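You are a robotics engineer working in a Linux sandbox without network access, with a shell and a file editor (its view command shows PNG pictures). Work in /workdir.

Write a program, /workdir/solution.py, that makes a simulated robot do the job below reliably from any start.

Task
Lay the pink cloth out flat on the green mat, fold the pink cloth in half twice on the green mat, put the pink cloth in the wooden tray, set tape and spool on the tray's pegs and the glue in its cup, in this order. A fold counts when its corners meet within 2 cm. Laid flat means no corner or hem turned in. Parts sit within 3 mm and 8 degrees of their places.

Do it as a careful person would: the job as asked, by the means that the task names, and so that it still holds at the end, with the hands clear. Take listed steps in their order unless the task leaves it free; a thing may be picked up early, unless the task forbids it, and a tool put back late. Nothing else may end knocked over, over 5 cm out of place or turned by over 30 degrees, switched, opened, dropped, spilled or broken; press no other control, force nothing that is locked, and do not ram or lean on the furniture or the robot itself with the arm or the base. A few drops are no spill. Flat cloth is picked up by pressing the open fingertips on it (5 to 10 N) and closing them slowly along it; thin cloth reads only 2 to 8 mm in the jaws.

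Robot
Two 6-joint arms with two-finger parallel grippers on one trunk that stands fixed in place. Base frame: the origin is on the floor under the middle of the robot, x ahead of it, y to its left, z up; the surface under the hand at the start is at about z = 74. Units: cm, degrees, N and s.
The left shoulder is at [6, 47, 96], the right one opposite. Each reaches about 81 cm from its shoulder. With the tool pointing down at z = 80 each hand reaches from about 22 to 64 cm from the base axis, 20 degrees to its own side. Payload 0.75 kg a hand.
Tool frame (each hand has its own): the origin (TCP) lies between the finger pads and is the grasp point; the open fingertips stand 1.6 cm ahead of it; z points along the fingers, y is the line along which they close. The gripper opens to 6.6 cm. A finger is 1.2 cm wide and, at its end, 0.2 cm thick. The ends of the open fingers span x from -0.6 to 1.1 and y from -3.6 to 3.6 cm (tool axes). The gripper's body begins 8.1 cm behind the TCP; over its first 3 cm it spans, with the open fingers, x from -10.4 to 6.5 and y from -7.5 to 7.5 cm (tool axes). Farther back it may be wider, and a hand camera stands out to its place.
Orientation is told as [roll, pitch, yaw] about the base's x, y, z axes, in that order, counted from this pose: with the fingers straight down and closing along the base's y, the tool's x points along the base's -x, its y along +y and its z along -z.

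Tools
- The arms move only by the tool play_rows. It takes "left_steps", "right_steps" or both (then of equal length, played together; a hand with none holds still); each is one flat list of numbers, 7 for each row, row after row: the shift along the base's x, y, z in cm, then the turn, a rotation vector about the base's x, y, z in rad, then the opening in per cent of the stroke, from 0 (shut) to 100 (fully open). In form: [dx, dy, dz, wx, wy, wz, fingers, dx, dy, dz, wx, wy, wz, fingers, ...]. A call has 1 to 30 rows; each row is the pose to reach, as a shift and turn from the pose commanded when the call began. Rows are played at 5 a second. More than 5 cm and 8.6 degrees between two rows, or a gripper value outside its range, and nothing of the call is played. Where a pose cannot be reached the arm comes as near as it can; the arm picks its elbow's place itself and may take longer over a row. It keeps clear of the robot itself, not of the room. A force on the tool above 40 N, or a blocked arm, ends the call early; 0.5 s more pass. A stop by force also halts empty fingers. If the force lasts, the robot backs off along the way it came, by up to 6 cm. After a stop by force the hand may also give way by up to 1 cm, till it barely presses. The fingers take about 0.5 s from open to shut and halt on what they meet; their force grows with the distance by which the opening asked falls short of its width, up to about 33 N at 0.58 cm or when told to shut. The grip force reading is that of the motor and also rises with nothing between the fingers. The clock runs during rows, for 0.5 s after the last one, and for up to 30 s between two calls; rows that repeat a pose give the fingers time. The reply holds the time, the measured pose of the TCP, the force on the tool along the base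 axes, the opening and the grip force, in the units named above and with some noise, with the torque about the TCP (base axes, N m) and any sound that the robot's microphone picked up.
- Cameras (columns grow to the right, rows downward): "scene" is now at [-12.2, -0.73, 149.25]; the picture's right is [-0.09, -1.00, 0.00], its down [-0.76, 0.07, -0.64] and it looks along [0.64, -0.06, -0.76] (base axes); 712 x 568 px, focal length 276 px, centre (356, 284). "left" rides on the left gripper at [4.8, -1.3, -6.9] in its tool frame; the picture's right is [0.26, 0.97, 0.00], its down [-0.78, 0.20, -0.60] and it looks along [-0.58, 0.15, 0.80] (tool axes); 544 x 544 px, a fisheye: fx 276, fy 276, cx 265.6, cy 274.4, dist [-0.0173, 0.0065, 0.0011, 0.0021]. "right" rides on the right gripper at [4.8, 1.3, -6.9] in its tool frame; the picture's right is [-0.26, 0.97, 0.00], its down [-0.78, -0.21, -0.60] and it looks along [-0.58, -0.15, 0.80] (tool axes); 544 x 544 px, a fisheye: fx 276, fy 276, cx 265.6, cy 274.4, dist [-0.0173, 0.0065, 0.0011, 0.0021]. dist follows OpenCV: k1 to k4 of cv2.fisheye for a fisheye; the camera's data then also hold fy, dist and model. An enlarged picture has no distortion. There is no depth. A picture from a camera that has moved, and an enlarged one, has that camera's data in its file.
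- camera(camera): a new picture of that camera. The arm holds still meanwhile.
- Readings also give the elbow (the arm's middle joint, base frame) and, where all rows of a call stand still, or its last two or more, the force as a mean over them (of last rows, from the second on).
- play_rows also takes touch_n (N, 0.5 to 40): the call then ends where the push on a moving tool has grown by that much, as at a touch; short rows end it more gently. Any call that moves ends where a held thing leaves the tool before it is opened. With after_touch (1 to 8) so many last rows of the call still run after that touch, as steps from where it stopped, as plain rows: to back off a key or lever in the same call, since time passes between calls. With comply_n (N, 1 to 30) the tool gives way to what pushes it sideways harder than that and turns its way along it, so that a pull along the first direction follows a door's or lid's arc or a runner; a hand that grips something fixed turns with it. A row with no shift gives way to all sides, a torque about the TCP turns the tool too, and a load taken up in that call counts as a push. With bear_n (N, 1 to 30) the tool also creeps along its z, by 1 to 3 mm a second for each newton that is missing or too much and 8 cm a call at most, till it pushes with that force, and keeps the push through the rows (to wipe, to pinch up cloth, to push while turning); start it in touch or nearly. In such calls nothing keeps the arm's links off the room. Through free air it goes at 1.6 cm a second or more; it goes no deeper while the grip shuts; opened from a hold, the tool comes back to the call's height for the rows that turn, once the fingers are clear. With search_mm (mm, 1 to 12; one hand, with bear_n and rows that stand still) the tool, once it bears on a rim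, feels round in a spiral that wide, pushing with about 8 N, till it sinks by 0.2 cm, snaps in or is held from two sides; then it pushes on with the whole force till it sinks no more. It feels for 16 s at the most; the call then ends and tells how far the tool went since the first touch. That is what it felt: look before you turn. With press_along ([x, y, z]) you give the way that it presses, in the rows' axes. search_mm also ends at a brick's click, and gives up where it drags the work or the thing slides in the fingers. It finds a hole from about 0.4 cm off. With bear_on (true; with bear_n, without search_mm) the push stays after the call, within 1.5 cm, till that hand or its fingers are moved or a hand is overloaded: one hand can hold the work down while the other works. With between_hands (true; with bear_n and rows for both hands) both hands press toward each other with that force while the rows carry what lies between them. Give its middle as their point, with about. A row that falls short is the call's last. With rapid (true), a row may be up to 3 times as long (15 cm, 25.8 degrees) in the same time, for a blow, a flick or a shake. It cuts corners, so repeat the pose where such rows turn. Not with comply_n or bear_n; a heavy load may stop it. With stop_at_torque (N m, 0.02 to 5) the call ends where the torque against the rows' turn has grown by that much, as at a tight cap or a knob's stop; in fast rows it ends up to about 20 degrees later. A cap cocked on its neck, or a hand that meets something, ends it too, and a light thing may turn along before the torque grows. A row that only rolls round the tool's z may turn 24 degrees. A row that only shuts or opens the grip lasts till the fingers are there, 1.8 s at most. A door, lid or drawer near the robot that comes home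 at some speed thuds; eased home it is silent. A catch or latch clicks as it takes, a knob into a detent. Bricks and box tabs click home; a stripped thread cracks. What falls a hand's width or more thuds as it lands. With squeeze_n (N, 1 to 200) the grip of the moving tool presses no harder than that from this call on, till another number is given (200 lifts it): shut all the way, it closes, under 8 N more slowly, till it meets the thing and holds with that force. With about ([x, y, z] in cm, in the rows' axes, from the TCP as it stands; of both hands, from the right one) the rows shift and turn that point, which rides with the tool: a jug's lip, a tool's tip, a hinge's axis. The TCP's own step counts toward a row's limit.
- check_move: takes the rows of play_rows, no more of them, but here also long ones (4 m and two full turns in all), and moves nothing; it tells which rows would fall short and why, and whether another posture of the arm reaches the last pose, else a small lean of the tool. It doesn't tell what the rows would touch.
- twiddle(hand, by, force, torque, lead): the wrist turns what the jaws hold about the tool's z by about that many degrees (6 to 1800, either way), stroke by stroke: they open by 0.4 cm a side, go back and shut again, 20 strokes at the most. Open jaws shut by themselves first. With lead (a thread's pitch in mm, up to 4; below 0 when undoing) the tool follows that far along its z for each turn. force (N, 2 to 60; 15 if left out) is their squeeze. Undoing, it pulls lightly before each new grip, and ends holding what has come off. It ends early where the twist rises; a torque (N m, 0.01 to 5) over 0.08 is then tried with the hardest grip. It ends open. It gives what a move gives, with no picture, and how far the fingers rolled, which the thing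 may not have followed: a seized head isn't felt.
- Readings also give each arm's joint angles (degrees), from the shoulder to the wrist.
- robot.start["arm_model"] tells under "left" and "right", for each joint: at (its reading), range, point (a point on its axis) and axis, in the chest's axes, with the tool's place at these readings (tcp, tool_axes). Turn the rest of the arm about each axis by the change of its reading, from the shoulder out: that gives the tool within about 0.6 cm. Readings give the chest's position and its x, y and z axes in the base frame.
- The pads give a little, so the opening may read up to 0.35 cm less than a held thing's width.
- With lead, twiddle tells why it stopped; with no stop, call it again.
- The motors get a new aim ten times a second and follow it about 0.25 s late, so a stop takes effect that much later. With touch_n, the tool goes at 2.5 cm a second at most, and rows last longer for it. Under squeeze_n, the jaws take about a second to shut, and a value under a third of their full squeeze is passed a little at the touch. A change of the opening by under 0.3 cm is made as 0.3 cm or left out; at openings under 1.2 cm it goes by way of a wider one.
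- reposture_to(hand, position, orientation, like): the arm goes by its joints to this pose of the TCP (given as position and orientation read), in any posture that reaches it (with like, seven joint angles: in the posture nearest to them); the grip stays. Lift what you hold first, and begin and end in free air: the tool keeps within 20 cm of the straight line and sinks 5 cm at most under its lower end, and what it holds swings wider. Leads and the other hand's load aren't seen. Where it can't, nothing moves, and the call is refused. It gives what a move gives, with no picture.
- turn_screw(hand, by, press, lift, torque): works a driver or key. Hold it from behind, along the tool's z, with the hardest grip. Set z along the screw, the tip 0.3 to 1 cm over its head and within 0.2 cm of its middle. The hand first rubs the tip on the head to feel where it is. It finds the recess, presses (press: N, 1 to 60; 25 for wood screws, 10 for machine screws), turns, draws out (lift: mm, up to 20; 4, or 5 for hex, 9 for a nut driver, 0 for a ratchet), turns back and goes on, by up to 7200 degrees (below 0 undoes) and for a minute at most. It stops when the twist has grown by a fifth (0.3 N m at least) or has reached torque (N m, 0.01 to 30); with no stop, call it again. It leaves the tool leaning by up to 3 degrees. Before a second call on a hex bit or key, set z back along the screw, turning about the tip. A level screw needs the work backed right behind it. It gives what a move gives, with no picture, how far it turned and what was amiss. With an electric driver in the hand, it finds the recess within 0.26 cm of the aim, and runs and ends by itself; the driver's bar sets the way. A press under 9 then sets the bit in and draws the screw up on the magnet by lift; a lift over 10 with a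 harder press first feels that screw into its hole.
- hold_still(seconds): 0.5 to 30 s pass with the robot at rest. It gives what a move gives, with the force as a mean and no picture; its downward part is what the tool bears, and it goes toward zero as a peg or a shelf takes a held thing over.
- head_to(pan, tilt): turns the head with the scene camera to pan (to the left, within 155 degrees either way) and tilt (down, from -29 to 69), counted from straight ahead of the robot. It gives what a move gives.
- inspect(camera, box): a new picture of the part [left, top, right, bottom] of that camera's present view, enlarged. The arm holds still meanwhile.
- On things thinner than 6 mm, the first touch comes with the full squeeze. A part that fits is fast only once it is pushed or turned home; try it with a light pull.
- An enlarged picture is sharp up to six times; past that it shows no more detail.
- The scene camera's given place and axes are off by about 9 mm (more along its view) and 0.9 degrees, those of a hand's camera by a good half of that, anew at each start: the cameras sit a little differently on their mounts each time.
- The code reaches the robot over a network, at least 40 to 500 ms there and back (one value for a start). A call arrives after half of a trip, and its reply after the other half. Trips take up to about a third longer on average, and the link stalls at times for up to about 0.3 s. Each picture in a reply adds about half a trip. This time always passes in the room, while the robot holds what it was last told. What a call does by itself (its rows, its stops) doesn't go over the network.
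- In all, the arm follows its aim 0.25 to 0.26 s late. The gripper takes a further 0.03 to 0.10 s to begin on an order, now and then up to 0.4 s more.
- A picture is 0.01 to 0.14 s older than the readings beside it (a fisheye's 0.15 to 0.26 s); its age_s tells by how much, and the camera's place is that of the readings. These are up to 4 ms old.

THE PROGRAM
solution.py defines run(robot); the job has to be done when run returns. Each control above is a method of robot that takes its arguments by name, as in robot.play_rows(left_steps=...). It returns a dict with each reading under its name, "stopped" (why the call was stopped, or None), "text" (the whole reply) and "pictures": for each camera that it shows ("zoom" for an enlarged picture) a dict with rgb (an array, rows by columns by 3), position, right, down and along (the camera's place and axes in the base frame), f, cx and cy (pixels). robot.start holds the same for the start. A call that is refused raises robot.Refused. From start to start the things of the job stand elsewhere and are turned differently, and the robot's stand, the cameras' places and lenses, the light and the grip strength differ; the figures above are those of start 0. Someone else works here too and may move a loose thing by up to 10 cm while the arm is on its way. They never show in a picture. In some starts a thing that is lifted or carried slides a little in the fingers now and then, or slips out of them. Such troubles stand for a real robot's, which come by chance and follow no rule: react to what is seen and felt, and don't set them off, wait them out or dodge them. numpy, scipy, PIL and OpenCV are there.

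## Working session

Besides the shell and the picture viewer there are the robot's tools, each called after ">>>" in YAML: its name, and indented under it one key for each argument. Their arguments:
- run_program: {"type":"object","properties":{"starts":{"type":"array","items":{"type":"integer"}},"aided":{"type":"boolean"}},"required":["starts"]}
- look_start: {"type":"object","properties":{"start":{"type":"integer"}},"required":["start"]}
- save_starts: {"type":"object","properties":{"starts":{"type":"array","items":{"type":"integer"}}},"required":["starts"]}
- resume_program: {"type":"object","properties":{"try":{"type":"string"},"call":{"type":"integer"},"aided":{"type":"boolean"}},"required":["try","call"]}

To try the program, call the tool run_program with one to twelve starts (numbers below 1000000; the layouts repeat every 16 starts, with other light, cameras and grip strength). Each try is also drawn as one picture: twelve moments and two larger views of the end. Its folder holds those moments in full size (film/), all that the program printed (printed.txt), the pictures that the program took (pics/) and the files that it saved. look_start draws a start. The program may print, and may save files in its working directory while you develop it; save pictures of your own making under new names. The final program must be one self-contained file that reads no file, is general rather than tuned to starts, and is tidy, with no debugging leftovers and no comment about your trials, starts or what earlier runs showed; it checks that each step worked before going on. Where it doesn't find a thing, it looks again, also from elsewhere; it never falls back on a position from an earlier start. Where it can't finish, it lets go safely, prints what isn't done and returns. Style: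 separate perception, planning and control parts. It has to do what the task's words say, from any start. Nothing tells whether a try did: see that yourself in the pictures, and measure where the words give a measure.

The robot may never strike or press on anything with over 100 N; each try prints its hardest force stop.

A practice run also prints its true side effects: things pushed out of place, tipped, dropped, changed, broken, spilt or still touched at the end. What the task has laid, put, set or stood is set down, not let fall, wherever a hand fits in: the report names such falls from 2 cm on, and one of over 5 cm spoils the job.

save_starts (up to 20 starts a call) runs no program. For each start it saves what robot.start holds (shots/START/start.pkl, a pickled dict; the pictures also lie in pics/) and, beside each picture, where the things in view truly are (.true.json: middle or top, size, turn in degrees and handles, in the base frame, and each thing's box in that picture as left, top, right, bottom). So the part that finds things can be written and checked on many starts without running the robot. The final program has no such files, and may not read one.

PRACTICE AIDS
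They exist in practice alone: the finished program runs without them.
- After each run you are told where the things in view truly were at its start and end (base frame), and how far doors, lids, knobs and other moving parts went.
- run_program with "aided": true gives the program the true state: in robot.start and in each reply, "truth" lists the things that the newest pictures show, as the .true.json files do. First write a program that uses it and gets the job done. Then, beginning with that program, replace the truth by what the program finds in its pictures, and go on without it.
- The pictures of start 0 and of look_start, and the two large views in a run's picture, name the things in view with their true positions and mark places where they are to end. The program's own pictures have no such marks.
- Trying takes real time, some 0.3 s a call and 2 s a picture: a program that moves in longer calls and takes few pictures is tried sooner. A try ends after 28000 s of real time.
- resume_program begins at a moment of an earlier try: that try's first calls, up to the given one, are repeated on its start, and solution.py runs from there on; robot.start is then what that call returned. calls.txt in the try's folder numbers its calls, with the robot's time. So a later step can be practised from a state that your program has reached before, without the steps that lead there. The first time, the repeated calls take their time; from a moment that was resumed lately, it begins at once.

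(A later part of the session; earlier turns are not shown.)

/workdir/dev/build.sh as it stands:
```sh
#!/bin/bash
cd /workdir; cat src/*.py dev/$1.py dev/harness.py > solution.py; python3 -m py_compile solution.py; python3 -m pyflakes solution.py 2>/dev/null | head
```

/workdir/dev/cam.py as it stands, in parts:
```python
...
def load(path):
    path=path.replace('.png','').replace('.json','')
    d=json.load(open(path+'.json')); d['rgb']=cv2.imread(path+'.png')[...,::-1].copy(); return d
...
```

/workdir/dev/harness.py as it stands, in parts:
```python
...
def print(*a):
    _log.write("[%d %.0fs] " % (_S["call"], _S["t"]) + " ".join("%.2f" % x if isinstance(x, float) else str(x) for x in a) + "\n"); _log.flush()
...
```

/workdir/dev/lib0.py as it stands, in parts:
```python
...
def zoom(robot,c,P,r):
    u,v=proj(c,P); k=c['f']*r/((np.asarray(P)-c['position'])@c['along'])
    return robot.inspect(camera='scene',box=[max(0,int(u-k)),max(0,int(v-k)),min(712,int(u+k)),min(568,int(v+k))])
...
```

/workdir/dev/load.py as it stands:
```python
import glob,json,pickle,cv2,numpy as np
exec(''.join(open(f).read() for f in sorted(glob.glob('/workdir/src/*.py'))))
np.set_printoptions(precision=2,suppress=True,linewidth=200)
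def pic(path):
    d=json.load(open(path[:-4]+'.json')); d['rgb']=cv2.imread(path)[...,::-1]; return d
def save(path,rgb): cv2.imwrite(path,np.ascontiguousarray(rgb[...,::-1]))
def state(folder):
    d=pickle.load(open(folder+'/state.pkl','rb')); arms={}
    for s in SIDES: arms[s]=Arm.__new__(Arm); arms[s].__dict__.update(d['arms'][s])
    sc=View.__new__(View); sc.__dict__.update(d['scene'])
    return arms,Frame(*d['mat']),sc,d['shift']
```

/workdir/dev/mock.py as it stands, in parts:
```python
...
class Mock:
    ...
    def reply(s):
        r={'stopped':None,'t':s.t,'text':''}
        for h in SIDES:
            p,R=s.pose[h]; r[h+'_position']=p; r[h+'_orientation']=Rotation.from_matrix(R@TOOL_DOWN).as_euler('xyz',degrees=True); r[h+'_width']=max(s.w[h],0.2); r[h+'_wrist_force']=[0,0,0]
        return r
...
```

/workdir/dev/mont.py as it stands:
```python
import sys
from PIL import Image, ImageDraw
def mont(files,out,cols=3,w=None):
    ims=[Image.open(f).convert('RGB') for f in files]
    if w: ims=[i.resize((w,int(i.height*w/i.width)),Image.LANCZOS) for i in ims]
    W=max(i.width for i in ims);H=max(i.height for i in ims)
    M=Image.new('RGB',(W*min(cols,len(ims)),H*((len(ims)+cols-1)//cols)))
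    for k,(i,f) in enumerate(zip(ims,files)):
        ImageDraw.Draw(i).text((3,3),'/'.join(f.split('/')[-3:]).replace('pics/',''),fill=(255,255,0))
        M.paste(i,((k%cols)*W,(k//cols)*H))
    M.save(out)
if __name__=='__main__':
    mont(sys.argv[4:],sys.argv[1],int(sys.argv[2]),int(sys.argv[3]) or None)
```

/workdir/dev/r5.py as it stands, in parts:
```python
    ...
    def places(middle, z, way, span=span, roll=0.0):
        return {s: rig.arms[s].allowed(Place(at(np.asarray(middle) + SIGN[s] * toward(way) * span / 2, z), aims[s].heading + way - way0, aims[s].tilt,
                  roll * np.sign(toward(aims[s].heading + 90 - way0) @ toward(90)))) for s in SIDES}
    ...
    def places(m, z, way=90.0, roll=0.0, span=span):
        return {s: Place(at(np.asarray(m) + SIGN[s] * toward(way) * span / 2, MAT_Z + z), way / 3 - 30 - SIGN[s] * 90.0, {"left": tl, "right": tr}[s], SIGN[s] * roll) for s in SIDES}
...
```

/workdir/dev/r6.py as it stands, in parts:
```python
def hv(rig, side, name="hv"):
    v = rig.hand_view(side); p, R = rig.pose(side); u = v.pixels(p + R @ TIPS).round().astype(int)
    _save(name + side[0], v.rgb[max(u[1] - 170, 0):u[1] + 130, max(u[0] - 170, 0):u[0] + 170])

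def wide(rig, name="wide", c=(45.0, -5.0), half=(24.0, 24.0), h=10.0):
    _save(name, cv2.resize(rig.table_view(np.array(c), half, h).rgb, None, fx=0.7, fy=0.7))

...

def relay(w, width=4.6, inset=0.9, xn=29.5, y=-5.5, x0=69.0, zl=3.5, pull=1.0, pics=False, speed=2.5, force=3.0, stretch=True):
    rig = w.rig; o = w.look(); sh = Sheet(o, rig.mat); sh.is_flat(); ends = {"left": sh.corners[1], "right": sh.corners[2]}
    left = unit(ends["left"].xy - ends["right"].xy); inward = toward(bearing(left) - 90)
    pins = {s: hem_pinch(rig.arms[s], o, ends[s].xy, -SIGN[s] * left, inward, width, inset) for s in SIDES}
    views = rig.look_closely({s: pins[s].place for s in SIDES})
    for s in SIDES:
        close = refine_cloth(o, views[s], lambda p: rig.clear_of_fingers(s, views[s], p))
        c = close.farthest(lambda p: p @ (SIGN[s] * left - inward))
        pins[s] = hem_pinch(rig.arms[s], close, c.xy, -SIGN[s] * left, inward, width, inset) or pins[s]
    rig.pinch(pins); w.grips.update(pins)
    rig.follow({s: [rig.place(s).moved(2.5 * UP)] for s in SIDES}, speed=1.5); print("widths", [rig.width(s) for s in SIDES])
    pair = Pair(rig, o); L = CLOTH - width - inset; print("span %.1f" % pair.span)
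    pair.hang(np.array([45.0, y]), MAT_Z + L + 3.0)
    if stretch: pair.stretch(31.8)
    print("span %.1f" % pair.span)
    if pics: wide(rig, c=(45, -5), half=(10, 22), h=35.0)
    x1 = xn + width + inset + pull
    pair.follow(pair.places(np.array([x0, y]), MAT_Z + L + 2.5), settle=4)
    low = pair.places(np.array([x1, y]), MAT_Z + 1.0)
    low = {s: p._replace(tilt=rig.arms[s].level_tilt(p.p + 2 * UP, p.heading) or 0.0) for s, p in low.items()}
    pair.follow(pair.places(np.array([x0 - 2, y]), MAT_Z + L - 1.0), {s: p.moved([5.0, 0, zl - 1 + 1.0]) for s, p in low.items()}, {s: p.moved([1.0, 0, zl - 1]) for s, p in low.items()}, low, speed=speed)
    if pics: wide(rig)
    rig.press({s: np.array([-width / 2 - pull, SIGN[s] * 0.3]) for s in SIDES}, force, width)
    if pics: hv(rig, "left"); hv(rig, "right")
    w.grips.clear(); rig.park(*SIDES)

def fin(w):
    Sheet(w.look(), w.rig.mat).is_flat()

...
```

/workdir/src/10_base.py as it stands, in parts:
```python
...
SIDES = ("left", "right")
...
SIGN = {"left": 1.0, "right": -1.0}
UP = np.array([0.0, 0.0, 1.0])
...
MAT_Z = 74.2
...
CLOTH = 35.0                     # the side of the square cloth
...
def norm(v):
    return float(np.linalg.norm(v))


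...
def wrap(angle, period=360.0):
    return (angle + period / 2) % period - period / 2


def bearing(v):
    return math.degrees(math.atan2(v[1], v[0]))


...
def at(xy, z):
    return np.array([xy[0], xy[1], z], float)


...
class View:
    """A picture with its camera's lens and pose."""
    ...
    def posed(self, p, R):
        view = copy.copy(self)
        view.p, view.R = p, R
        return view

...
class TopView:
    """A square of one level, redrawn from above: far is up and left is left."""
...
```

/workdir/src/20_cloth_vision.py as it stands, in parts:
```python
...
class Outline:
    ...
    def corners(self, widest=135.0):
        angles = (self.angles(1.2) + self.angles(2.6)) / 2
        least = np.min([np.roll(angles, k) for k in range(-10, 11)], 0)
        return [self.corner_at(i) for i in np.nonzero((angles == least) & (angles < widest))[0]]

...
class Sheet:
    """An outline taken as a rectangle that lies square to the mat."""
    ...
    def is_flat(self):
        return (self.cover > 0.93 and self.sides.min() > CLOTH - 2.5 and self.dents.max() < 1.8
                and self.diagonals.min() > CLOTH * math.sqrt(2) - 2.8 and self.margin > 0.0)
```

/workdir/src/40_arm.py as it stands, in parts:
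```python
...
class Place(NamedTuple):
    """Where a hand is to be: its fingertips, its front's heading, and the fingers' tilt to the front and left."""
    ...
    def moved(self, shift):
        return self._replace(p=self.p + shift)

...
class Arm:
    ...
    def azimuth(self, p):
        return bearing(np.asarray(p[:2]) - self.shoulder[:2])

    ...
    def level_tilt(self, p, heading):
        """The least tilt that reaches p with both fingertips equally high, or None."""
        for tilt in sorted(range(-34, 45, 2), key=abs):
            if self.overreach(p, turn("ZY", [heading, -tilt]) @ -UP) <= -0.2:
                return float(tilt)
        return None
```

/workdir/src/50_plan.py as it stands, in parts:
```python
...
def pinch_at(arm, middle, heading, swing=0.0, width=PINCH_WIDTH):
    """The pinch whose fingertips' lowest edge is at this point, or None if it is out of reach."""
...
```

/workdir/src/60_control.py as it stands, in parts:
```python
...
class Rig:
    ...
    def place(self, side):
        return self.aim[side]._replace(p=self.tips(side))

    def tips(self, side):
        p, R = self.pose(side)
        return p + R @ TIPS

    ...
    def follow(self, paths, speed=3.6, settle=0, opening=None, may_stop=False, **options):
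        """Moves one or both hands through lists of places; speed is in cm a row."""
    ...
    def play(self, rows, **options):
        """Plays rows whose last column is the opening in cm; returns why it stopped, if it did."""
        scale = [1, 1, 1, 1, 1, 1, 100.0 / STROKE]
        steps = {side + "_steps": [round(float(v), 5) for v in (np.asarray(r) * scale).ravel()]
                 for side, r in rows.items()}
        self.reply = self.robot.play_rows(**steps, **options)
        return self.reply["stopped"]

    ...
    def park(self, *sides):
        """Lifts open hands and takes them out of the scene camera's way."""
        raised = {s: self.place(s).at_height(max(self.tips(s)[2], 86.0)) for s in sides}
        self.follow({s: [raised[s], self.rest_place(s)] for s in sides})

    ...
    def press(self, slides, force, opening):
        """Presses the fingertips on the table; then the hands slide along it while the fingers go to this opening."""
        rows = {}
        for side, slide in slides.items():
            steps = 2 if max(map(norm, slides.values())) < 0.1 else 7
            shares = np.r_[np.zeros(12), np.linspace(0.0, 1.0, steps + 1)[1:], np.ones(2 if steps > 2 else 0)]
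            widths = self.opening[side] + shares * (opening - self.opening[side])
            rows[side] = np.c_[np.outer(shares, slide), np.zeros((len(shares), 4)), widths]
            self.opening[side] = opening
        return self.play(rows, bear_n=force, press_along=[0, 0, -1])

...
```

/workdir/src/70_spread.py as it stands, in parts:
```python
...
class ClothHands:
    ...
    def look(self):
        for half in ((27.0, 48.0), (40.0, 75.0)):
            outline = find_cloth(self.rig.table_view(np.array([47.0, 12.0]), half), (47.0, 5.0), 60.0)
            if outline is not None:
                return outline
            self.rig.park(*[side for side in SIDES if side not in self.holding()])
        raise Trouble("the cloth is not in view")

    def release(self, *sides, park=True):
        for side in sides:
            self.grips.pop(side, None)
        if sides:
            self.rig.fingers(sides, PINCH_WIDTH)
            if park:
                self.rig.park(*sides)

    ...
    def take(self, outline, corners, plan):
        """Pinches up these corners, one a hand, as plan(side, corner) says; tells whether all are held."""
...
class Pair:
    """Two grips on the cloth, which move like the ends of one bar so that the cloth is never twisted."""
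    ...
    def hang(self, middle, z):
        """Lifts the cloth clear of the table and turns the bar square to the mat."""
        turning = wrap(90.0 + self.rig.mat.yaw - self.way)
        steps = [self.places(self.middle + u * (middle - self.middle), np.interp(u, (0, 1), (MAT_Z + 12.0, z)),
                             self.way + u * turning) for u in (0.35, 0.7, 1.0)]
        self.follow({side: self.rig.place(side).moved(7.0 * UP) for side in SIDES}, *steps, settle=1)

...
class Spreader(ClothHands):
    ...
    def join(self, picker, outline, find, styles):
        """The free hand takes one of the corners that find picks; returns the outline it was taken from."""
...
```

View /tmp/m.png

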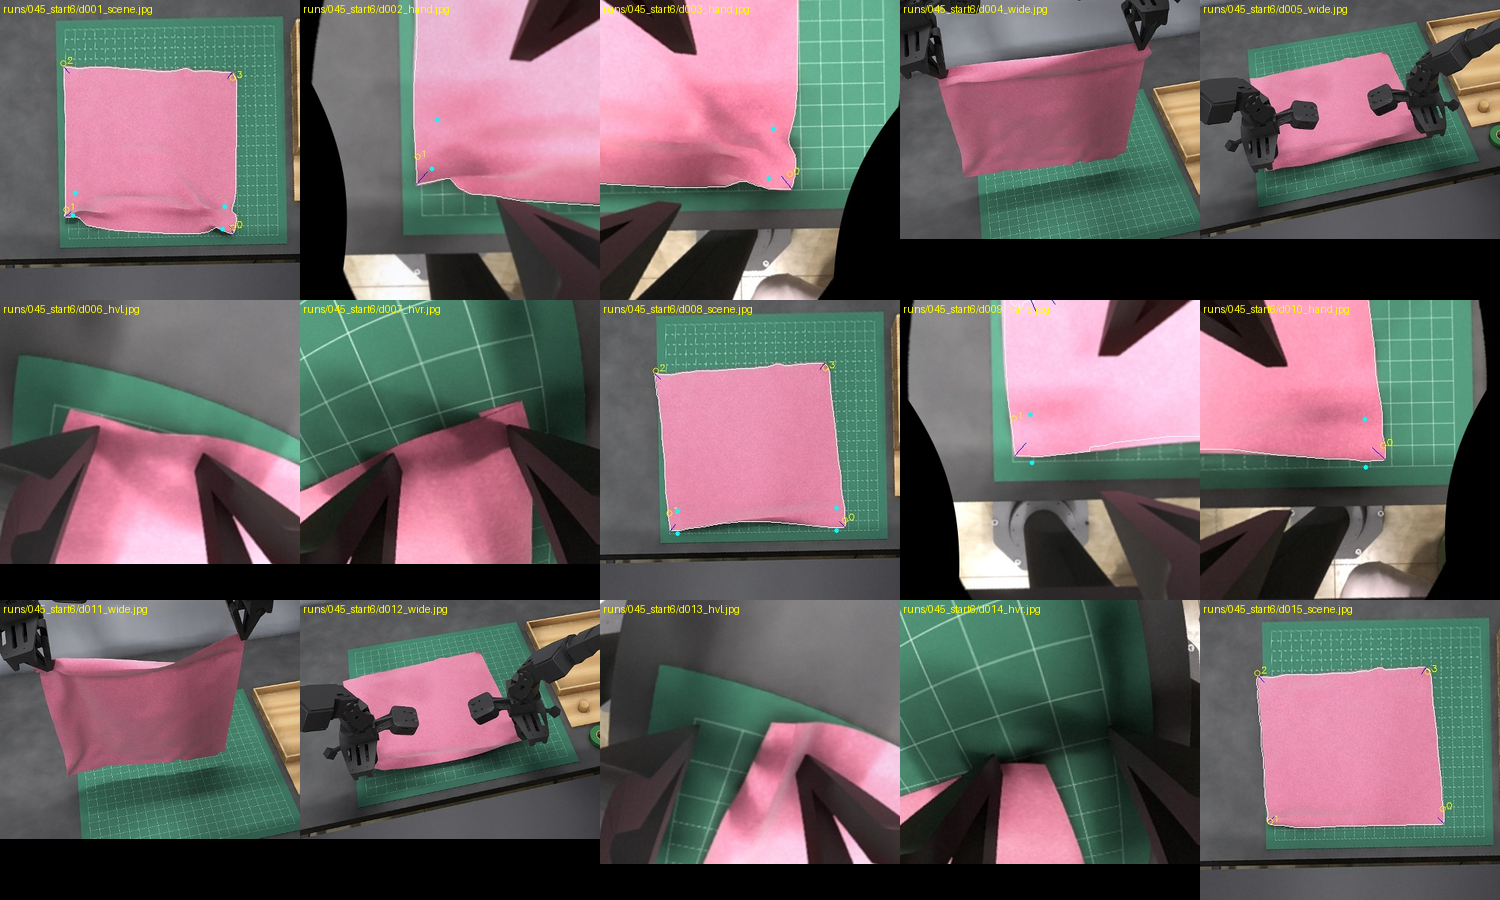

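```bash
cd /workdir; python3 - <<'EOF'
s=open('dev/r6.py').read()
s=s.replace("""    rig.press({s: np.array([-width / 2 - pull, SIGN[s] * 0.3]) for s in SIDES}, force, width)
""","""    rows = {}
    for s in SIDES:
        u = np.r_[np.zeros(9), np.linspace(0, 1, 6)[1:], np.ones(10)]; v = np.r_[np.zeros(13), np.linspace(0, 1, 10)[1:], 1, 1]
        rows[s] = np.c_[-width / 2 * u - (pull + 0.8) * v, SIGN[s] * out * v, np.zeros((24, 4)), width * u]; rig.opening[s] = width
    rig.play(rows, bear_n=force, press_along=[0, 0, -1]); print("after", [rig.tips(s) for s in SIDES], [rig.reply[s + "_wrist_force"] for s in SIDES])
""").replace("stretch=True):","stretch=False, out=1.0):")
open('dev/r6.py','w').write(s)
EOF
dev/build.sh r6; echo 'relay(w,pull=4.0),relay(w,3.0,pull=4.0,pics=True),relay(w,3.6,pull=3.0,zl=2.0,out=2.0),fin(w)' > dev/queue
```

```text
(no output)
```

>>> resume_program:
  try: "009_start6"
  call: 60
  aided: true

```text
start 6: the program ran to its end; ended at 277 s after 45 calls; force stops 0; side effects: none; picture: runs/046_start6/film.png
truly, at the start (base frame, cm): pink cloth middle [49.2, 29.6, 76.6], its own corners [[41.3, 37.7, 74.5], [43.7, 28.7, 74.2], [40.0, 22.9, 76.0], [56.9, 32.6, 74.1]], 23% lying open; green mat top [49.0, -10.0, 74.2], turned -90.0 degrees; wooden tray top [56.0, -47.0, 74.5], turned -90.0 degrees; narrow green tape roll middle [30.2, -39.7, 74.8], turned -180.0 degrees; copper wire spool middle [30.4, -46.4, 76.0], turned 176.0 degrees; small white glue bottle middle [28.7, -62.5, 78.7], turned 161.0 degrees; wooden tray middle [51.5, -47.0, 75.7], turned -90.0 degrees
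truly, at the end (base frame, cm): pink cloth middle [49.1, 8.4, 75.4], its own corners [[64.6, 12.9, 74.3], [36.5, 16.7, 74.9], [55.8, 17.2, 74.8], [49.9, -2.1, 75.5]], 32% lying open; green mat top [49.0, -10.0, 74.2], turned -90.0 degrees; wooden tray top [56.0, -47.0, 74.5], turned -90.0 degrees; narrow green tape roll middle [30.2, -39.7, 74.8], turned -180.0 degrees; copper wire spool middle [30.4, -46.4, 76.0], turned 176.0 degrees; small white glue bottle middle [28.7, -62.5, 78.7], turned 161.0 degrees; wooden tray middle [51.5, -47.0, 75.7], turned -90.0 degrees
```

```bash
cd /workdir; cut -c1-220 runs/046_start6/log.txt; python3 dev/mont.py /tmp/m.png 5 300 $(ls runs/046_start6/d*.jpg | tail -n +4)
```

```text
[1 165s] relay(w,pull=4.0),relay(w,3.0,pull=4.0,pics=True),relay(w,3.6,pull=3.0,zl=2.0,out=2.0),fin(w)
[2 165s]   look d001_scene.jpg cover 0.89 [[29.7, -22.2, 74.3], [33.2, 11.0, 74.9], [62.5, 11.6, 74.5], [59.7, -22.3, 75.5]] 0.91
[2 165s]   flat? False cover 0.892 sides [29.88 33.97 32.1  33.72] diag [47.45 44.24] dents [0.24 0.66 0.36 0.31] margin 1.3 hems [3.7, 4.6, 6.5, 6.8]
[8 180s]   pinch left [34.88 10.95] head -95 tilt 0 swing -90 err [ 1.32 -0.16  0.13] roll 0.2 w 0.23 F [-5.0, 5.3, 8.6]
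[8 180s]   pinch right [ 32.14 -18.89] head 85 tilt 0 swing 90 err [1.75 0.28 0.14] roll 0.3 w 0.55 F [-5.9, -3.2, 8.9]
[9 182s] widths [0.23, 0.2]
[9 182s] span 30.4
[10 185s] span 30.4
[13 198s] after [array([31.66, 10.58, 74.38]), array([ 32.39, -21.32,  74.35])] [[5.5, -6.5, 7.3], [5.9, 4.7, 7.4]]
[15 202s]   look d004_scene.jpg cover 0.85 [[32.5, -24.7, 74.3], [30.7, 10.2, 74.8], [59.2, 12.9, 74.7], [60.1, -21.0, 75.5]] 0.86
[15 202s]   flat? False cover 0.851 sides [31.46 34.46 29.65 34.14] diag [46.27 45.57] dents [0.27 1.74 0.   0.39] margin 0.1 hems [2.4, 3.6, 4.9, 8.6]
[21 216s]   pinch left [30.48  9.86] head -83 tilt 0 swing -90 err [ 0.51 -0.44  0.21] roll -0.3 w 0.79 F [-5.0, 4.4, 9.3]
[21 216s]   pinch right [ 34.58 -21.38] head 97 tilt 0 swing 90 err [ 0.8  -0.16  0.2 ] roll -0.2 w 0.20 F [-6.5, -3.2, 8.4]
[22 218s] widths [0.16, 0.2]
[22 218s] span 32.1
[23 221s] span 32.1
[28 235s] after [array([31.32, 11.94, 74.35]), array([ 30.91, -23.2 ,  74.4 ])] [[5.5, -5.1, 6.9], [4.7, 4.5, 1.0]]
[32 240s]   look d011_scene.jpg cover 0.83 [[34.9, -24.4, 74.3], [34.5, 11.2, 74.4], [60.5, 11.0, 74.6], [58.6, -23.1, 75.5]] 0.84
[32 240s]   flat? False cover 0.833 sides [28.85 35.18 29.28 33.86] diag [46.05 44.18] dents [0.19 0.   0.   0.37] margin 1.8 hems [1.2, 3.7, 7.5, 8.0]
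[38 254s]   pinch left [33.76 10.73] head -91 tilt 0 swing -90 err [ 0.98 -0.67  0.2 ] roll -0.3 w 0.23 F [-5.3, 5.5, 8.6]
[38 254s]   pinch right [ 33.49 -21.32] head 89 tilt 0 swing 90 err [ 1.04 -0.29  0.17] roll -0.1 w 0.00 F [-6.2, -4.4, 10.1]
[39 255s] widths [0.23, 0.0]
[39 255s] span 32.6
[40 259s] span 32.6
[43 272s] after [array([30.7 , 12.47, 74.4 ]), array([ 31.94, -23.26,  74.27])] [[5.3, -7.3, 7.3], [10.3, 7.4, 5.9]]
[45 276s]   look d014_scene.jpg cover 0.30 [[64.6, 12.9, 74.3], [36.5, 16.7, 74.9], [55.8, 17.2, 74.8], [49.9, -2.1, 75.5]] 0.32
[45 276s]   flat? False cover 0.302 sides [32.9   3.67 29.82 15.33] diag [33.01 31.42] dents [0.   0.   0.11 4.68] margin -4.1 hems [13.3, 19.7]
[45 276s] real time 254
```

View /tmp/m.png

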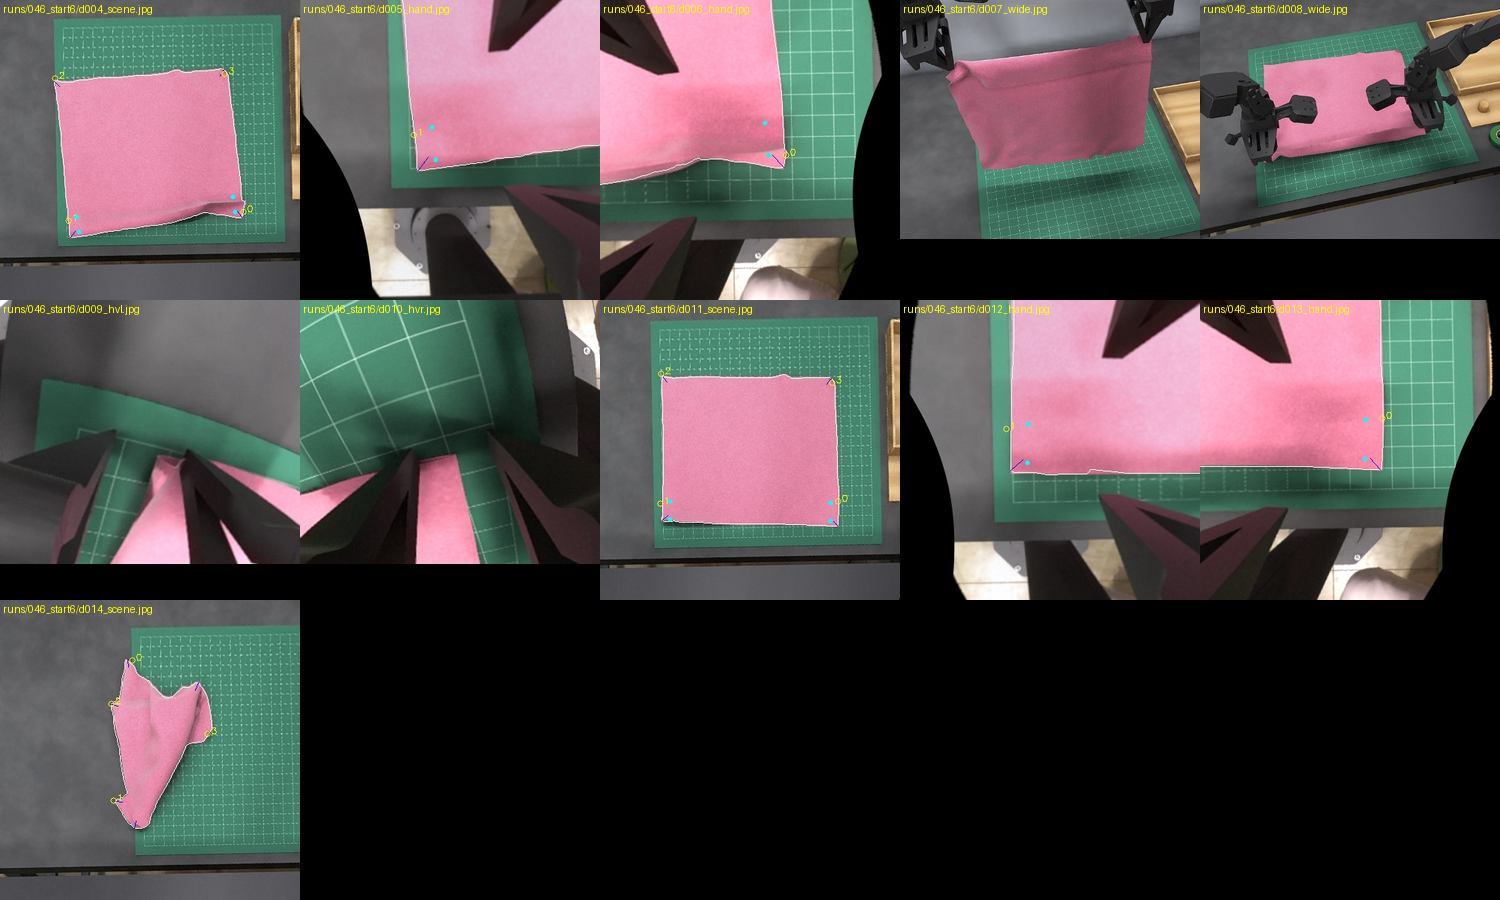

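```bash
cd /workdir; python3 - <<'EOF'
s=open('dev/r6.py').read()
s=s.replace("def fin(w):","""def tip_pinch(arm, c, depth, off=1.0):
    width = depth + off
    opts = [pinch_at(arm, c.xy + c.inward * (width / 2 - off), bearing(c.inward) + swing, swing, width) for swing in (90, -90)]
    return min([p for p in opts if p], key=lambda p: abs(wrap(p.place.heading)))._replace(slide=c.inward * width / 2)

def relay2(w, depth=3.2, xn=29.5, y=-5.5, x0=69.0, zl=2.5, pics=False, speed=2.5, diag=0.0, on=3.0):
    rig = w.rig; o = w.look(); sh = Sheet(o, rig.mat); sh.is_flat(); ends = {"left": sh.corners[1], "right": sh.corners[2]}
    def plan(s, c):
        if not diag: return tip_pinch(rig.arms[s], c, depth)
        return pinch_at(rig.arms[s], c.xy + c.inward * (diag / 2 + 1.2), bearing(c.inward), 0, diag)
    if not w.take(o, ends, plan): w.release(*SIDES); return
    pair = Pair(rig, o); g = (diag / 2 + 1.2 if diag else depth) * 0.707; L = CLOTH - g; print("span %.1f" % pair.span)
    if diag: pair.span = min(pair.span, CLOTH - 2 * (diag * 0.707 + 0.85) + 1.0)
    pair.hang(np.array([45.0, y]), MAT_Z + L + 3.0)
    if pics: wide(rig, c=(45, -5), half=(10, 22), h=35.0)
    x1 = xn + g
    pair.follow(pair.places(np.array([x0, y]), MAT_Z + L + 2.5), settle=4)
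    pair.follow(pair.places(np.array([x0 - 2, y]), MAT_Z + L - 1.0), pair.places(np.array([x1 + 7, y]), MAT_Z + zl + 2.0), pair.places(np.array([x1, y]), MAT_Z + zl), speed=speed)
    if pics: wide(rig)
    if diag:
        pair.follow(pair.places(np.array([x1 - 1, y]), MAT_Z + 0.8), speed=1.0)
        rig.press({s: np.array([-2.0, SIGN[s] * 2.0]) for s in SIDES}, 3.0, diag)
    else:
        rig.play({s: [[-on * u, SIGN[s] * on * u * 0.6, 0, 0, 0, 0, wd] for u, wd in ((0.1, 1.0), (0.3, 2.5), (0.6, 4.0), (1.0, 4.0))] for s in SIDES})
        for s in SIDES: rig.opening[s] = 4.0
    if pics: hv(rig, "left"); hv(rig, "right")
    w.grips.clear(); rig.park(*SIDES)

def drag(w, which, shift, inset=2.5, out=1.0, force=3.0, width=1.5):
    rig = w.rig; o = w.look(); sh = Sheet(o, rig.mat); sh.is_flat(); cs = {s: sh.corners[i] for s, i in zip(SIDES, which)}
    spots = {s: Place(at(c.xy + c.inward * inset, MAT_Z + 0.8), rig.arms[s].azimuth(c.xy)) for s, c in cs.items()}
    for s in SIDES:
        far = spots[s].p + at(shift, 2.0); spots[s] = spots[s]._replace(tilt=max(rig.arms[s].level_tilt(p, spots[s].heading) or 0 for p in (spots[s].p + 2 * UP, far)))
    rig.follow({s: [p.moved(10 * UP), p.moved(3 * UP), p] for s, p in spots.items()}, opening=width, settle=1)
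    n = 4 + int(norm(shift)); u = np.r_[np.zeros(9), np.linspace(0, 1, n + 1)[1:], 1, 1]
    rig.play({s: np.c_[np.outer(u, np.array(shift) - out * cs[s].inward), np.zeros((len(u), 4)), np.full(len(u), width)] for s in SIDES}, bear_n=force, press_along=[0, 0, -1])
    print("dragged", [rig.tips(s) - spots[s].p for s in SIDES], [rig.reply[s + "_wrist_force"] for s in SIDES]); rig.park(*SIDES)

def fin(w):""")
open('dev/r6.py','w').write(s)
EOF
dev/build.sh r6; printf 'drag(w,(0,3),(9,0),5.0,0.0),drag(w,(1,2),(-6,0)),relay2(w,pics=True),relay2(w,diag=4.0),fin(w)' > dev/queue; sed -n 88,93p runs/046_start6/calls.txt | cut -c1-100
```

```text
88 235.2 s play_rows
89 235.4 s camera
90 235.8 s camera
91 240.1 s play_rows
92 240.3 s inspect
93 244.8 s play_rows
```

```bash
cd /workdir; printf 'drag(w,(1,2),(-3,0)),relay2(w,pics=True),relay2(w,diag=4.0),drag(w,(1,2),(-3,0)),fin(w)' > dev/queue
```

```text
(no output)
```

>>> resume_program:
  try: "009_start6"
  call: 60
  aided: true

```text
start 6: the program ran to its end; ended at 232 s after 28 calls; force stops 0; side effects: none; picture: runs/047_start6/film.png
truly, at the start (base frame, cm): pink cloth middle [49.2, 29.6, 76.6], its own corners [[41.3, 37.7, 74.5], [43.7, 28.7, 74.2], [40.0, 22.9, 76.0], [56.9, 32.6, 74.1]], 23% lying open; green mat top [49.0, -10.0, 74.2], turned -90.0 degrees; wooden tray top [56.0, -47.0, 74.5], turned -90.0 degrees; narrow green tape roll middle [30.2, -39.7, 74.8], turned -180.0 degrees; copper wire spool middle [30.4, -46.4, 76.0], turned 176.0 degrees; small white glue bottle middle [28.7, -62.5, 78.7], turned 161.0 degrees; wooden tray middle [51.5, -47.0, 75.7], turned -90.0 degrees
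truly, at the end (base frame, cm): pink cloth middle [38.3, -5.4, 74.1], its own corners [[22.4, -22.0, 71.2], [24.4, 8.9, 74.4], [56.5, 11.8, 74.6], [53.7, -22.1, 75.5]], 91% lying open; green mat top [49.0, -10.0, 74.2], turned -90.0 degrees; wooden tray top [56.0, -47.0, 74.5], turned -90.0 degrees; narrow green tape roll middle [30.2, -39.7, 74.8], turned -180.0 degrees; copper wire spool middle [30.4, -46.4, 76.0], turned 176.0 degrees; small white glue bottle middle [28.7, -62.5, 78.7], turned 161.0 degrees; wooden tray middle [51.5, -47.0, 75.7], turned -90.0 degrees
```

```bash
cd /workdir; cut -c1-220 runs/047_start6/log.txt; python3 dev/mont.py /tmp/m.png 5 300 $(ls runs/047_start6/d*.jpg | tail -n +2)
```

```text
[1 165s] drag(w,(1,2),(-3,0)),relay2(w,pics=True),relay2(w,diag=4.0),drag(w,(1,2),(-3,0)),fin(w)
[2 165s]   look d001_scene.jpg cover 0.89 [[29.7, -22.2, 74.3], [33.2, 11.0, 74.9], [62.5, 11.6, 74.5], [59.7, -22.3, 75.5]] 0.91
[2 165s]   flat? False cover 0.892 sides [29.88 33.97 32.1  33.72] diag [47.45 44.24] dents [0.24 0.66 0.36 0.31] margin 1.3 hems [3.7, 4.6, 6.5, 6.8]
[4 174s] dragged [array([-3.25,  1.47, -0.65]), array([-3.39, -0.68, -0.62])] [[5.2, -5.1, 7.7], [6.2, 5.0, 6.9]]
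[6 178s]   look d002_scene.jpg cover 0.92 [[26.1, -22.5, 74.3], [29.5, 10.8, 74.5], [59.3, 12.2, 74.6], [57.0, -21.7, 75.5]] 0.92
[6 178s]   flat? False cover 0.917 sides [30.24 34.68 33.29 33.75] diag [48.58 44.66] dents [0.28 0.81 0.   0.3 ] margin -1.8 hems [3.9, 4.3, 4.6, 7.8]
[11 190s]   pinch left [29.   12.47] head 36 tilt 0 swing 90 err [ 0.9  -1.13  0.13] roll 0.3 w 0.39 F [-3.7, 5.9, 8.1]
[11 190s]   pinch right [ 26.13 -20.46] head -50 tilt 0 swing -90 err [1.01 0.85 0.13] roll -0.2 w 0.00 F [-5.1, -5.2, 10.2]
[12 191s]   take [('left', array([28.86, 13.22]), 112), ('right', array([ 25.28, -21.27]), 91)] -> False [0.23, 0.0]
[15 196s]   look d005_scene.jpg cover 0.93 [[25.4, -22.2, 74.1], [27.7, 10.1, 74.5], [58.1, 12.5, 74.6], [56.0, -21.5, 75.5]] 0.93
[15 196s]   flat? False cover 0.931 sides [33.78 31.35 32.96 33.95] diag [48.35 44.92] dents [0.   1.5  0.   0.13] margin -2.5 hems [3.5, 4.7, 8.3, 8.6, 9.7, 10.9]
[20 212s]   pinch left [27.45  8.88] head -26 tilt 0 swing 0 err [-0.14  0.51  0.1 ] roll -0.3 w 0.00 F [-1.1, 1.2, 8.5]
[20 212s]   pinch right [ 26.93 -18.76] head 43 tilt 0 swing 0 err [-0.53 -0.04  0.06] roll 0.4 w 0.20 F [-1.5, 1.7, 8.7]
[21 214s]    STOP stopped in row 2 (left hand): the held thing left the tool; the commanded pose is now the measured one
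[21 214s]   take [('left', array([24.31, 10.31]), 129), ('right', array([ 24.48, -21.04]), 96)] -> False [0.0, 0.18]
[24 218s]   look d008_scene.jpg cover 0.91 [[22.9, -22.7, 74.7], [26.0, 8.1, 74.7], [57.8, 12.3, 74.4], [54.6, -21.7, 75.5]] 0.91
[24 218s]   flat? False cover 0.912 sides [32.63 32.68 31.91 33.91] diag [48.51 44.11] dents [0.   1.57 1.24 0.  ] margin -3.7 hems [3.8, 9.1, 9.8, 12.5]
[26 227s] dragged [array([-2.5 ,  0.94, -0.79]), array([-1.48, -1.35, -1.01])] [[8.1, -5.7, 7.1], [18.4, 3.5, 8.8]]
[28 231s]   look d009_scene.jpg cover 0.93 [[22.4, -22.0, 71.2], [24.4, 8.9, 74.4], [56.5, 11.8, 74.6], [53.7, -22.1, 75.5]] 0.91
[28 231s]   flat? False cover 0.929 sides [31.91 33.85 32.16 33.71] diag [47.52 45.57] dents [0.29 0.   0.   0.08] margin -4.0 hems [4.0, 6.1, 8.3, 9.0]
[28 231s] real time 81
```

View /tmp/m.png

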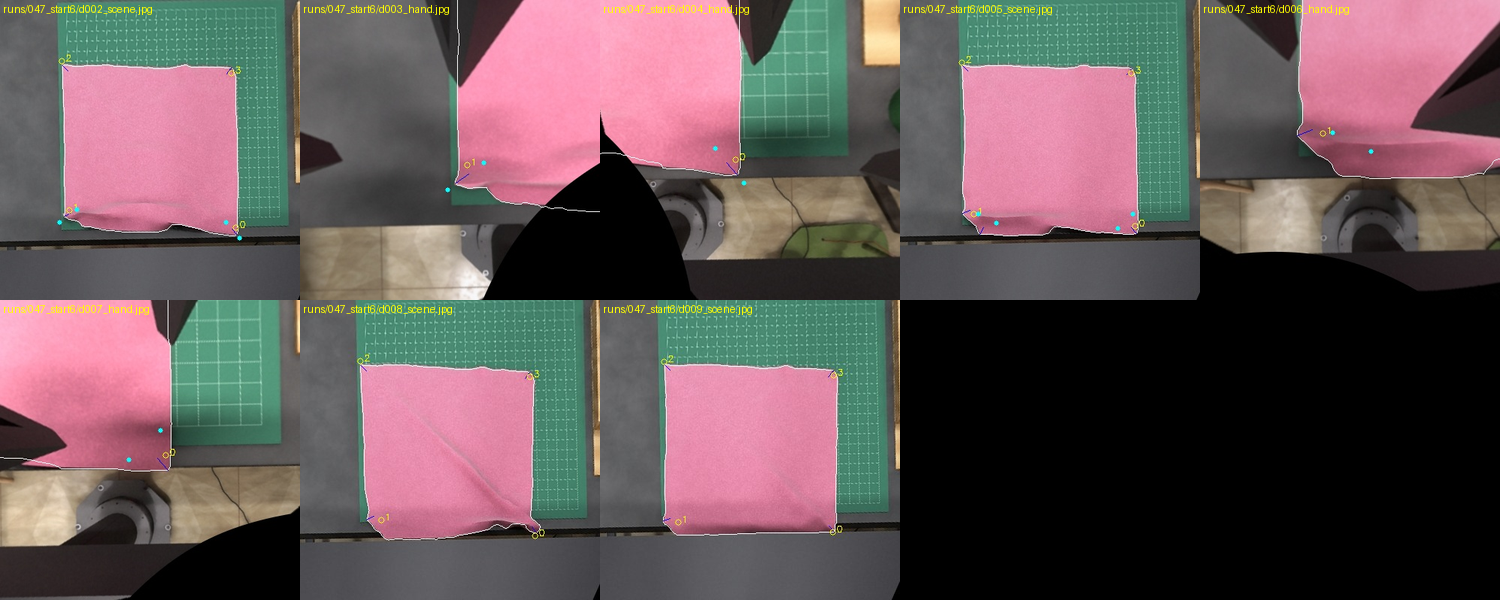

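```bash
cd /workdir; grep calibrated runs/009_start*/log.txt | cut -c1-170; ls runs/047_start6/pics | tail -22 | tr '\n' ' '; python3 - <<'EOF'
exec(open('/workdir/dev/load.py').read())
import glob
out=[]
for run,fs in (('047_start6',None),('009_start7',None)):
    arms,mat,sc,shift=state('runs/009_start'+run.split('start')[1])
    z=sorted(glob.glob(f'runs/{run}/pics/*zoom.png'))
    print(z)
    f=z[-3] if run[1]=='4' else [x for x in z if int(x.split('/')[-1][:3])<=60][-1]
    v=View(pic(f)).posed(sc.p,sc.R); print(f,v.rgb.shape,v.f)
    t=TopView(v,np.array([57,-16.]) ,9,MAT_Z,0.03); out.append(t.rgb)
save('/tmp/m.png',np.hstack(out))
EOF
```

```text
runs/009_start0/log.txt:[15 21s] calibrated Frame(origin=array([47.6, -9.4]), yaw=0.0) [-1.4  0.6] [4, 4] {'left': 0.0, 'right': 0.0}
runs/009_start1/log.txt:[15 18s] calibrated Frame(origin=array([43.8, -4.2]), yaw=1.0006950605122142) [-0.2  0.8] [4, 4] {'left': 0.0, 'right': 0.0}
runs/009_start10/log.txt:[15 20s] calibrated Frame(origin=array([48. , -8.7]), yaw=0.0) [-1.   1.3] [4, 4] {'left': 0.0, 'right': 0.0}
runs/009_start11/log.txt:[15 22s] calibrated Frame(origin=array([44.7, -6.1]), yaw=-0.343086876556022) [ 0.7 -1.1] [4, 4] {'left': 0.0, 'right': 0.0}
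runs/009_start2/log.txt:[15 20s] calibrated Frame(origin=array([48.9, -9.2]), yaw=0.3472448120002838) [-0.1  0.8] [4, 4] {'left': 0.0, 'right': 0.0}
runs/009_start3/log.txt:[15 21s] calibrated Frame(origin=array([48.1, -9.2]), yaw=0.9391995318346744) [-0.9  0.8] [4, 4] {'left': 0.0, 'right': 0.0}
runs/009_start4/log.txt:[15 17s] calibrated Frame(origin=array([43.1, -4.9]), yaw=0.0) [-0.9  0.1] [4, 4] {'left': 0.0, 'right': 0.0}
runs/009_start5/log.txt:[15 20s] calibrated Frame(origin=array([43.4, -4.4]), yaw=0.3237038458601802) [-0.6  0.6] [4, 4] {'left': 0.0, 'right': 0.0}
runs/009_start6/log.txt:[15 20s] calibrated Frame(origin=array([49.6, -8.5]), yaw=1.0728285657348948) [0.6 1.5] [4, 3] {'left': 0.0, 'right': 0.0}
runs/009_start7/log.txt:[15 20s] calibrated Frame(origin=array([48.7, -8.1]), yaw=0.5729363343983067) [-0.3  1.9] [4, 4] {'left': 0.0, 'right': 0.0}
runs/009_start8/log.txt:[15 18s] calibrated Frame(origin=array([ 48.2, -10.4]), yaw=-0.7345301067084193) [-0.8 -0.4] [4, 4] {'left': 0.0, 'right': 0.0}
runs/009_start9/log.txt:[15 19s] calibrated Frame(origin=array([43.3, -5. ]), yaw=0.2178517952434902) [-0.7 -0. ] [4, 4] {'left': 0.0, 'right': 0.0}
082_zoom.json 082_zoom.png 084_zoom.json 084_zoom.png 089_zoom.json 089_zoom.png 091_left.json 091_left.png 092_right.json 092_right.png 100_zoom.json 100_zoom.png 102_left.json 102_left.png 103_right.json 103_right.png 110_zoom.json 110_zoom.png 115_zoom.json 115_zoom.png ['runs/047_start6/pics/082_zoom.png', 'runs/047_start6/pics/084_zoom.png', 'runs/047_start6/pics/089_zoom.png', 'runs/047_start6/pics/100_zoom.png', 'runs/047_start6/pics/110_zoom.png', 'runs/047_start6/pics/115_zoom.png']
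runs/047_start6/pics/100_zoom.png (568, 712, 3) 539.5
['runs/009_start7/pics/003_zoom.png', 'runs/009_start7/pics/019_zoom.png', 'runs/009_start7/pics/033_zoom.png', 'runs/009_start7/pics/048_zoom.png', 'runs/009_start7/pics/060_zoom.png', 'runs/009_start7/pics/079_zoom.png', 'runs/009_start7/pics/080_zoom.png', 'runs/009_start7/pics/092_zoom.png', 'runs/009_start7/pics/100_zoom.png', 'runs/009_start7/pics/101_zoom.png', 'runs/009_start7/pics/109_zoom.png', 'runs/009_start7/pics/115_zoom.png']
runs/009_start7/pics/060_zoom.png (568, 712, 3) 511.3
```

View /tmp/m.png

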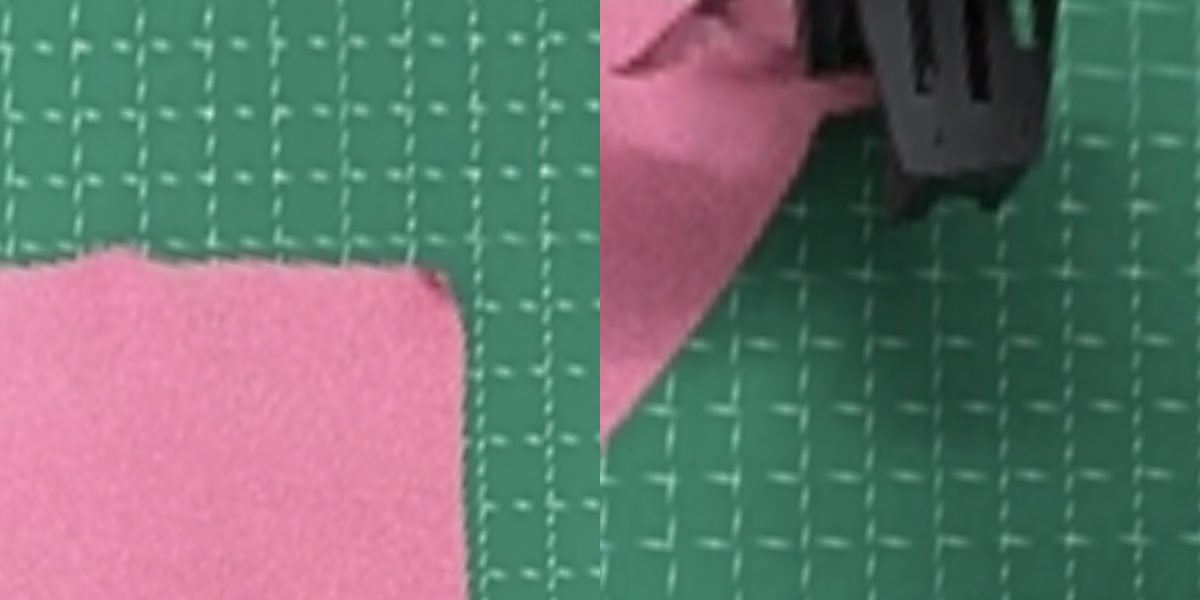

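```bash
cd /workdir; python3 - <<'EOF'
import re,ast,numpy as np
for n in range(12):
    print('start',n); last=None; out=[]
    for l in open(f'runs/009_start{n}/log.txt'):
        m=re.search(r'look (\S+) cover (\S+) (\[\[.*\]\]) (\S+)',l)
        if m:
            last=np.array(ast.literal_eval(m.group(3)))
            if float(m.group(4))>0.78: out.append('|%s %s z%s s%s'%(m.group(1)[1:4],m.group(4),np.round(last[:,2]-74.3,1).tolist(),np.linalg.norm(last-np.roll(last,-1,0),axis=1).round().astype(int).tolist()))
        m=re.search(r'pinch (\w+) \[\s*(\S+)\s+(\S+?)\s*\].*swing (\S+)',l)
        if m and last is not None:
            d=np.linalg.norm(last[:,:2]-[float(m.group(2)),float(m.group(3))],axis=1); out.append('p%d@%.0f%s'%(d.argmin(),d.min(),'X' if abs(abs(float(m.group(4)))-90)<25 else ''))
    print('   ',' '.join(out)[:520])
EOF
```

```text
start 0
    p2@5 p0@9X p1@1 |007 0.87 z[0.1, 0.1, 0.5, 0.0] s[33, 26, 35, 35] p2@4 p3@5 |010 0.82 z[0.0, 0.0, 0.1, 0.0] s[33, 23, 33, 35] p2@5 p3@5 |013 0.82 z[0.0, 0.1, 0.3, 0.7] s[29, 24, 35, 34] p2@4 p3@5 |016 0.85 z[0.0, 0.0, 0.0, 1.7] s[34, 29, 35, 30] p2@4 p3@4 |019 0.89 z[0.0, 0.0, 0.0, 0.0] s[35, 33, 35, 32] p2@4 p3@4 |022 0.90 z[0.2, 0.1, 0.5, 0.0] s[33, 27, 34, 36] p2@5 p3@4 |025 0.89 z[0.2, 0.1, 0.4, 0.0] s[32, 27, 34, 33]
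start 1
    p0@4 p2@5 p0@2X p1@3 |009 0.95 z[0.0, 0.0, 2.2, 0.0] s[35, 34, 34, 33] p3@4 p2@5 |012 0.84 z[0.0, 0.8, 1.4, 0.0] s[33, 28, 35, 34] p3@4 p2@7 p2@5 p1@10X p0@4 p2@6
start 2
    p1@4 p3@4 p3@5 p1@2 p2@12X p0@3X p3@6 p2@1 p2@1 p0@5 p1@5X p2@4 p0@6
start 3
    p0@2 p2@6 p3@7X p3@2 |009 0.80 z[0.0, 0.0, 0.7, 0.0] s[30, 23, 35, 36] p3@3 p2@7 |012 0.80 z[0.0, 0.9, 0.0, 0.0] s[27, 21, 36, 35] p2@7 p0@3 p2@7X p3@3 |020 0.80 z[1.1, 0.0, 0.5, 0.9] s[30, 31, 28, 33] p0@5 p3@6 |023 0.83 z[0.2, 0.0, 0.3, 0.0] s[30, 30, 32, 34]
start 4
    p0@2 p2@5 p3@3X |008 0.79 z[0.0, 1.2, 0.0, 0.9] s[34, 29, 31, 34] p0@3 p1@3 p1@5 p3@2 p0@1X p0@3 p3@4 p0@4 p0@5 p2@9X p3@2
start 5
    p0@2 p2@3 p0@5X p1@2 |009 0.85 z[0.0, 1.8, 0.0, 0.2] s[34, 33, 30, 23] p1@2 p2@3 |012 0.86 z[0.0, 0.1, 1.4, 0.0] s[35, 33, 28, 34] p1@3 p2@5 |015 0.82 z[0.3, 0.0, 2.9, 0.1] s[36, 32, 26, 28] p1@4 p2@5 p1@5 p2@6X p2@4 |024 0.84 z[0.3, 0.0, 0.1, 0.0] s[31, 35, 30, 29]
start 6
    p2@6 p3@4 p1@5X p1@2 |009 0.91 z[0.0, 0.6, 0.2, 1.2] s[33, 29, 34, 30] p1@2 p0@5 p0@6 p1@6X p3@4 |018 0.84 z[0.0, 1.3, 0.0, -0.2] s[33, 34, 35, 24] p2@4 p1@6 p2@4
start 7
    p0@4 p2@6 p0@5X p3@4 |009 0.96 z[0.4, 0.0, 0.4, 0.0] s[34, 33, 35, 36] |010 0.96 z[0.4, 0.0, 0.4, 0.0] s[34, 33, 35, 36] p0@3X p1@4X p1@4X
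start 8
    p0@5 p2@2 p3@5X p0@4 p1@4 |011 0.80 z[0.4, 0.0, 0.1, 0.0] s[29, 30, 19, 33] p0@4 p1@2 p0@5 p3@9X p1@2 |020 0.94 z[0.3, 1.4, 0.0, 0.0] s[34, 33, 33, 33] p0@4 p1@2 |023 0.89 z[0.6, 1.0, 0.0, 0.5] s[34, 27, 33, 32] p0@4 p1@2 |026 0.83 z[0.1, 1.5, 0.0, 0.3] s[30, 27, 32, 32]
start 9
    p0@2 p2@6 p0@6X p3@4 |009 0.96 z[-0.2, 0.0, 0.0, 0.0] s[35, 35, 34, 35] p3@4 p2@4 p2@6 p1@8X p1@2 |018 0.87 z[0.0, 0.0, 1.3, 0.2] s[27, 28, 32, 30] p3@3 p2@5 |021 0.83 z[0.0, 0.0, 1.0, 0.0] s[27, 34, 34, 27] p3@5 p2@5 |024 0.85 z[0.0, 0.0, 1.2, 0.0] s[27, 35, 34, 26]
start 10
    p0@2 p2@5 p1@12X p1@5 p1@2 p2@5 p0@6 p3@7X p1@4 p0@4 p1@2 p0@6
start 11
    p1@4 p2@4 p1@2X p0@6 p2@6 p1@5X p0@4 p2@6 p0@6X p3@0
```

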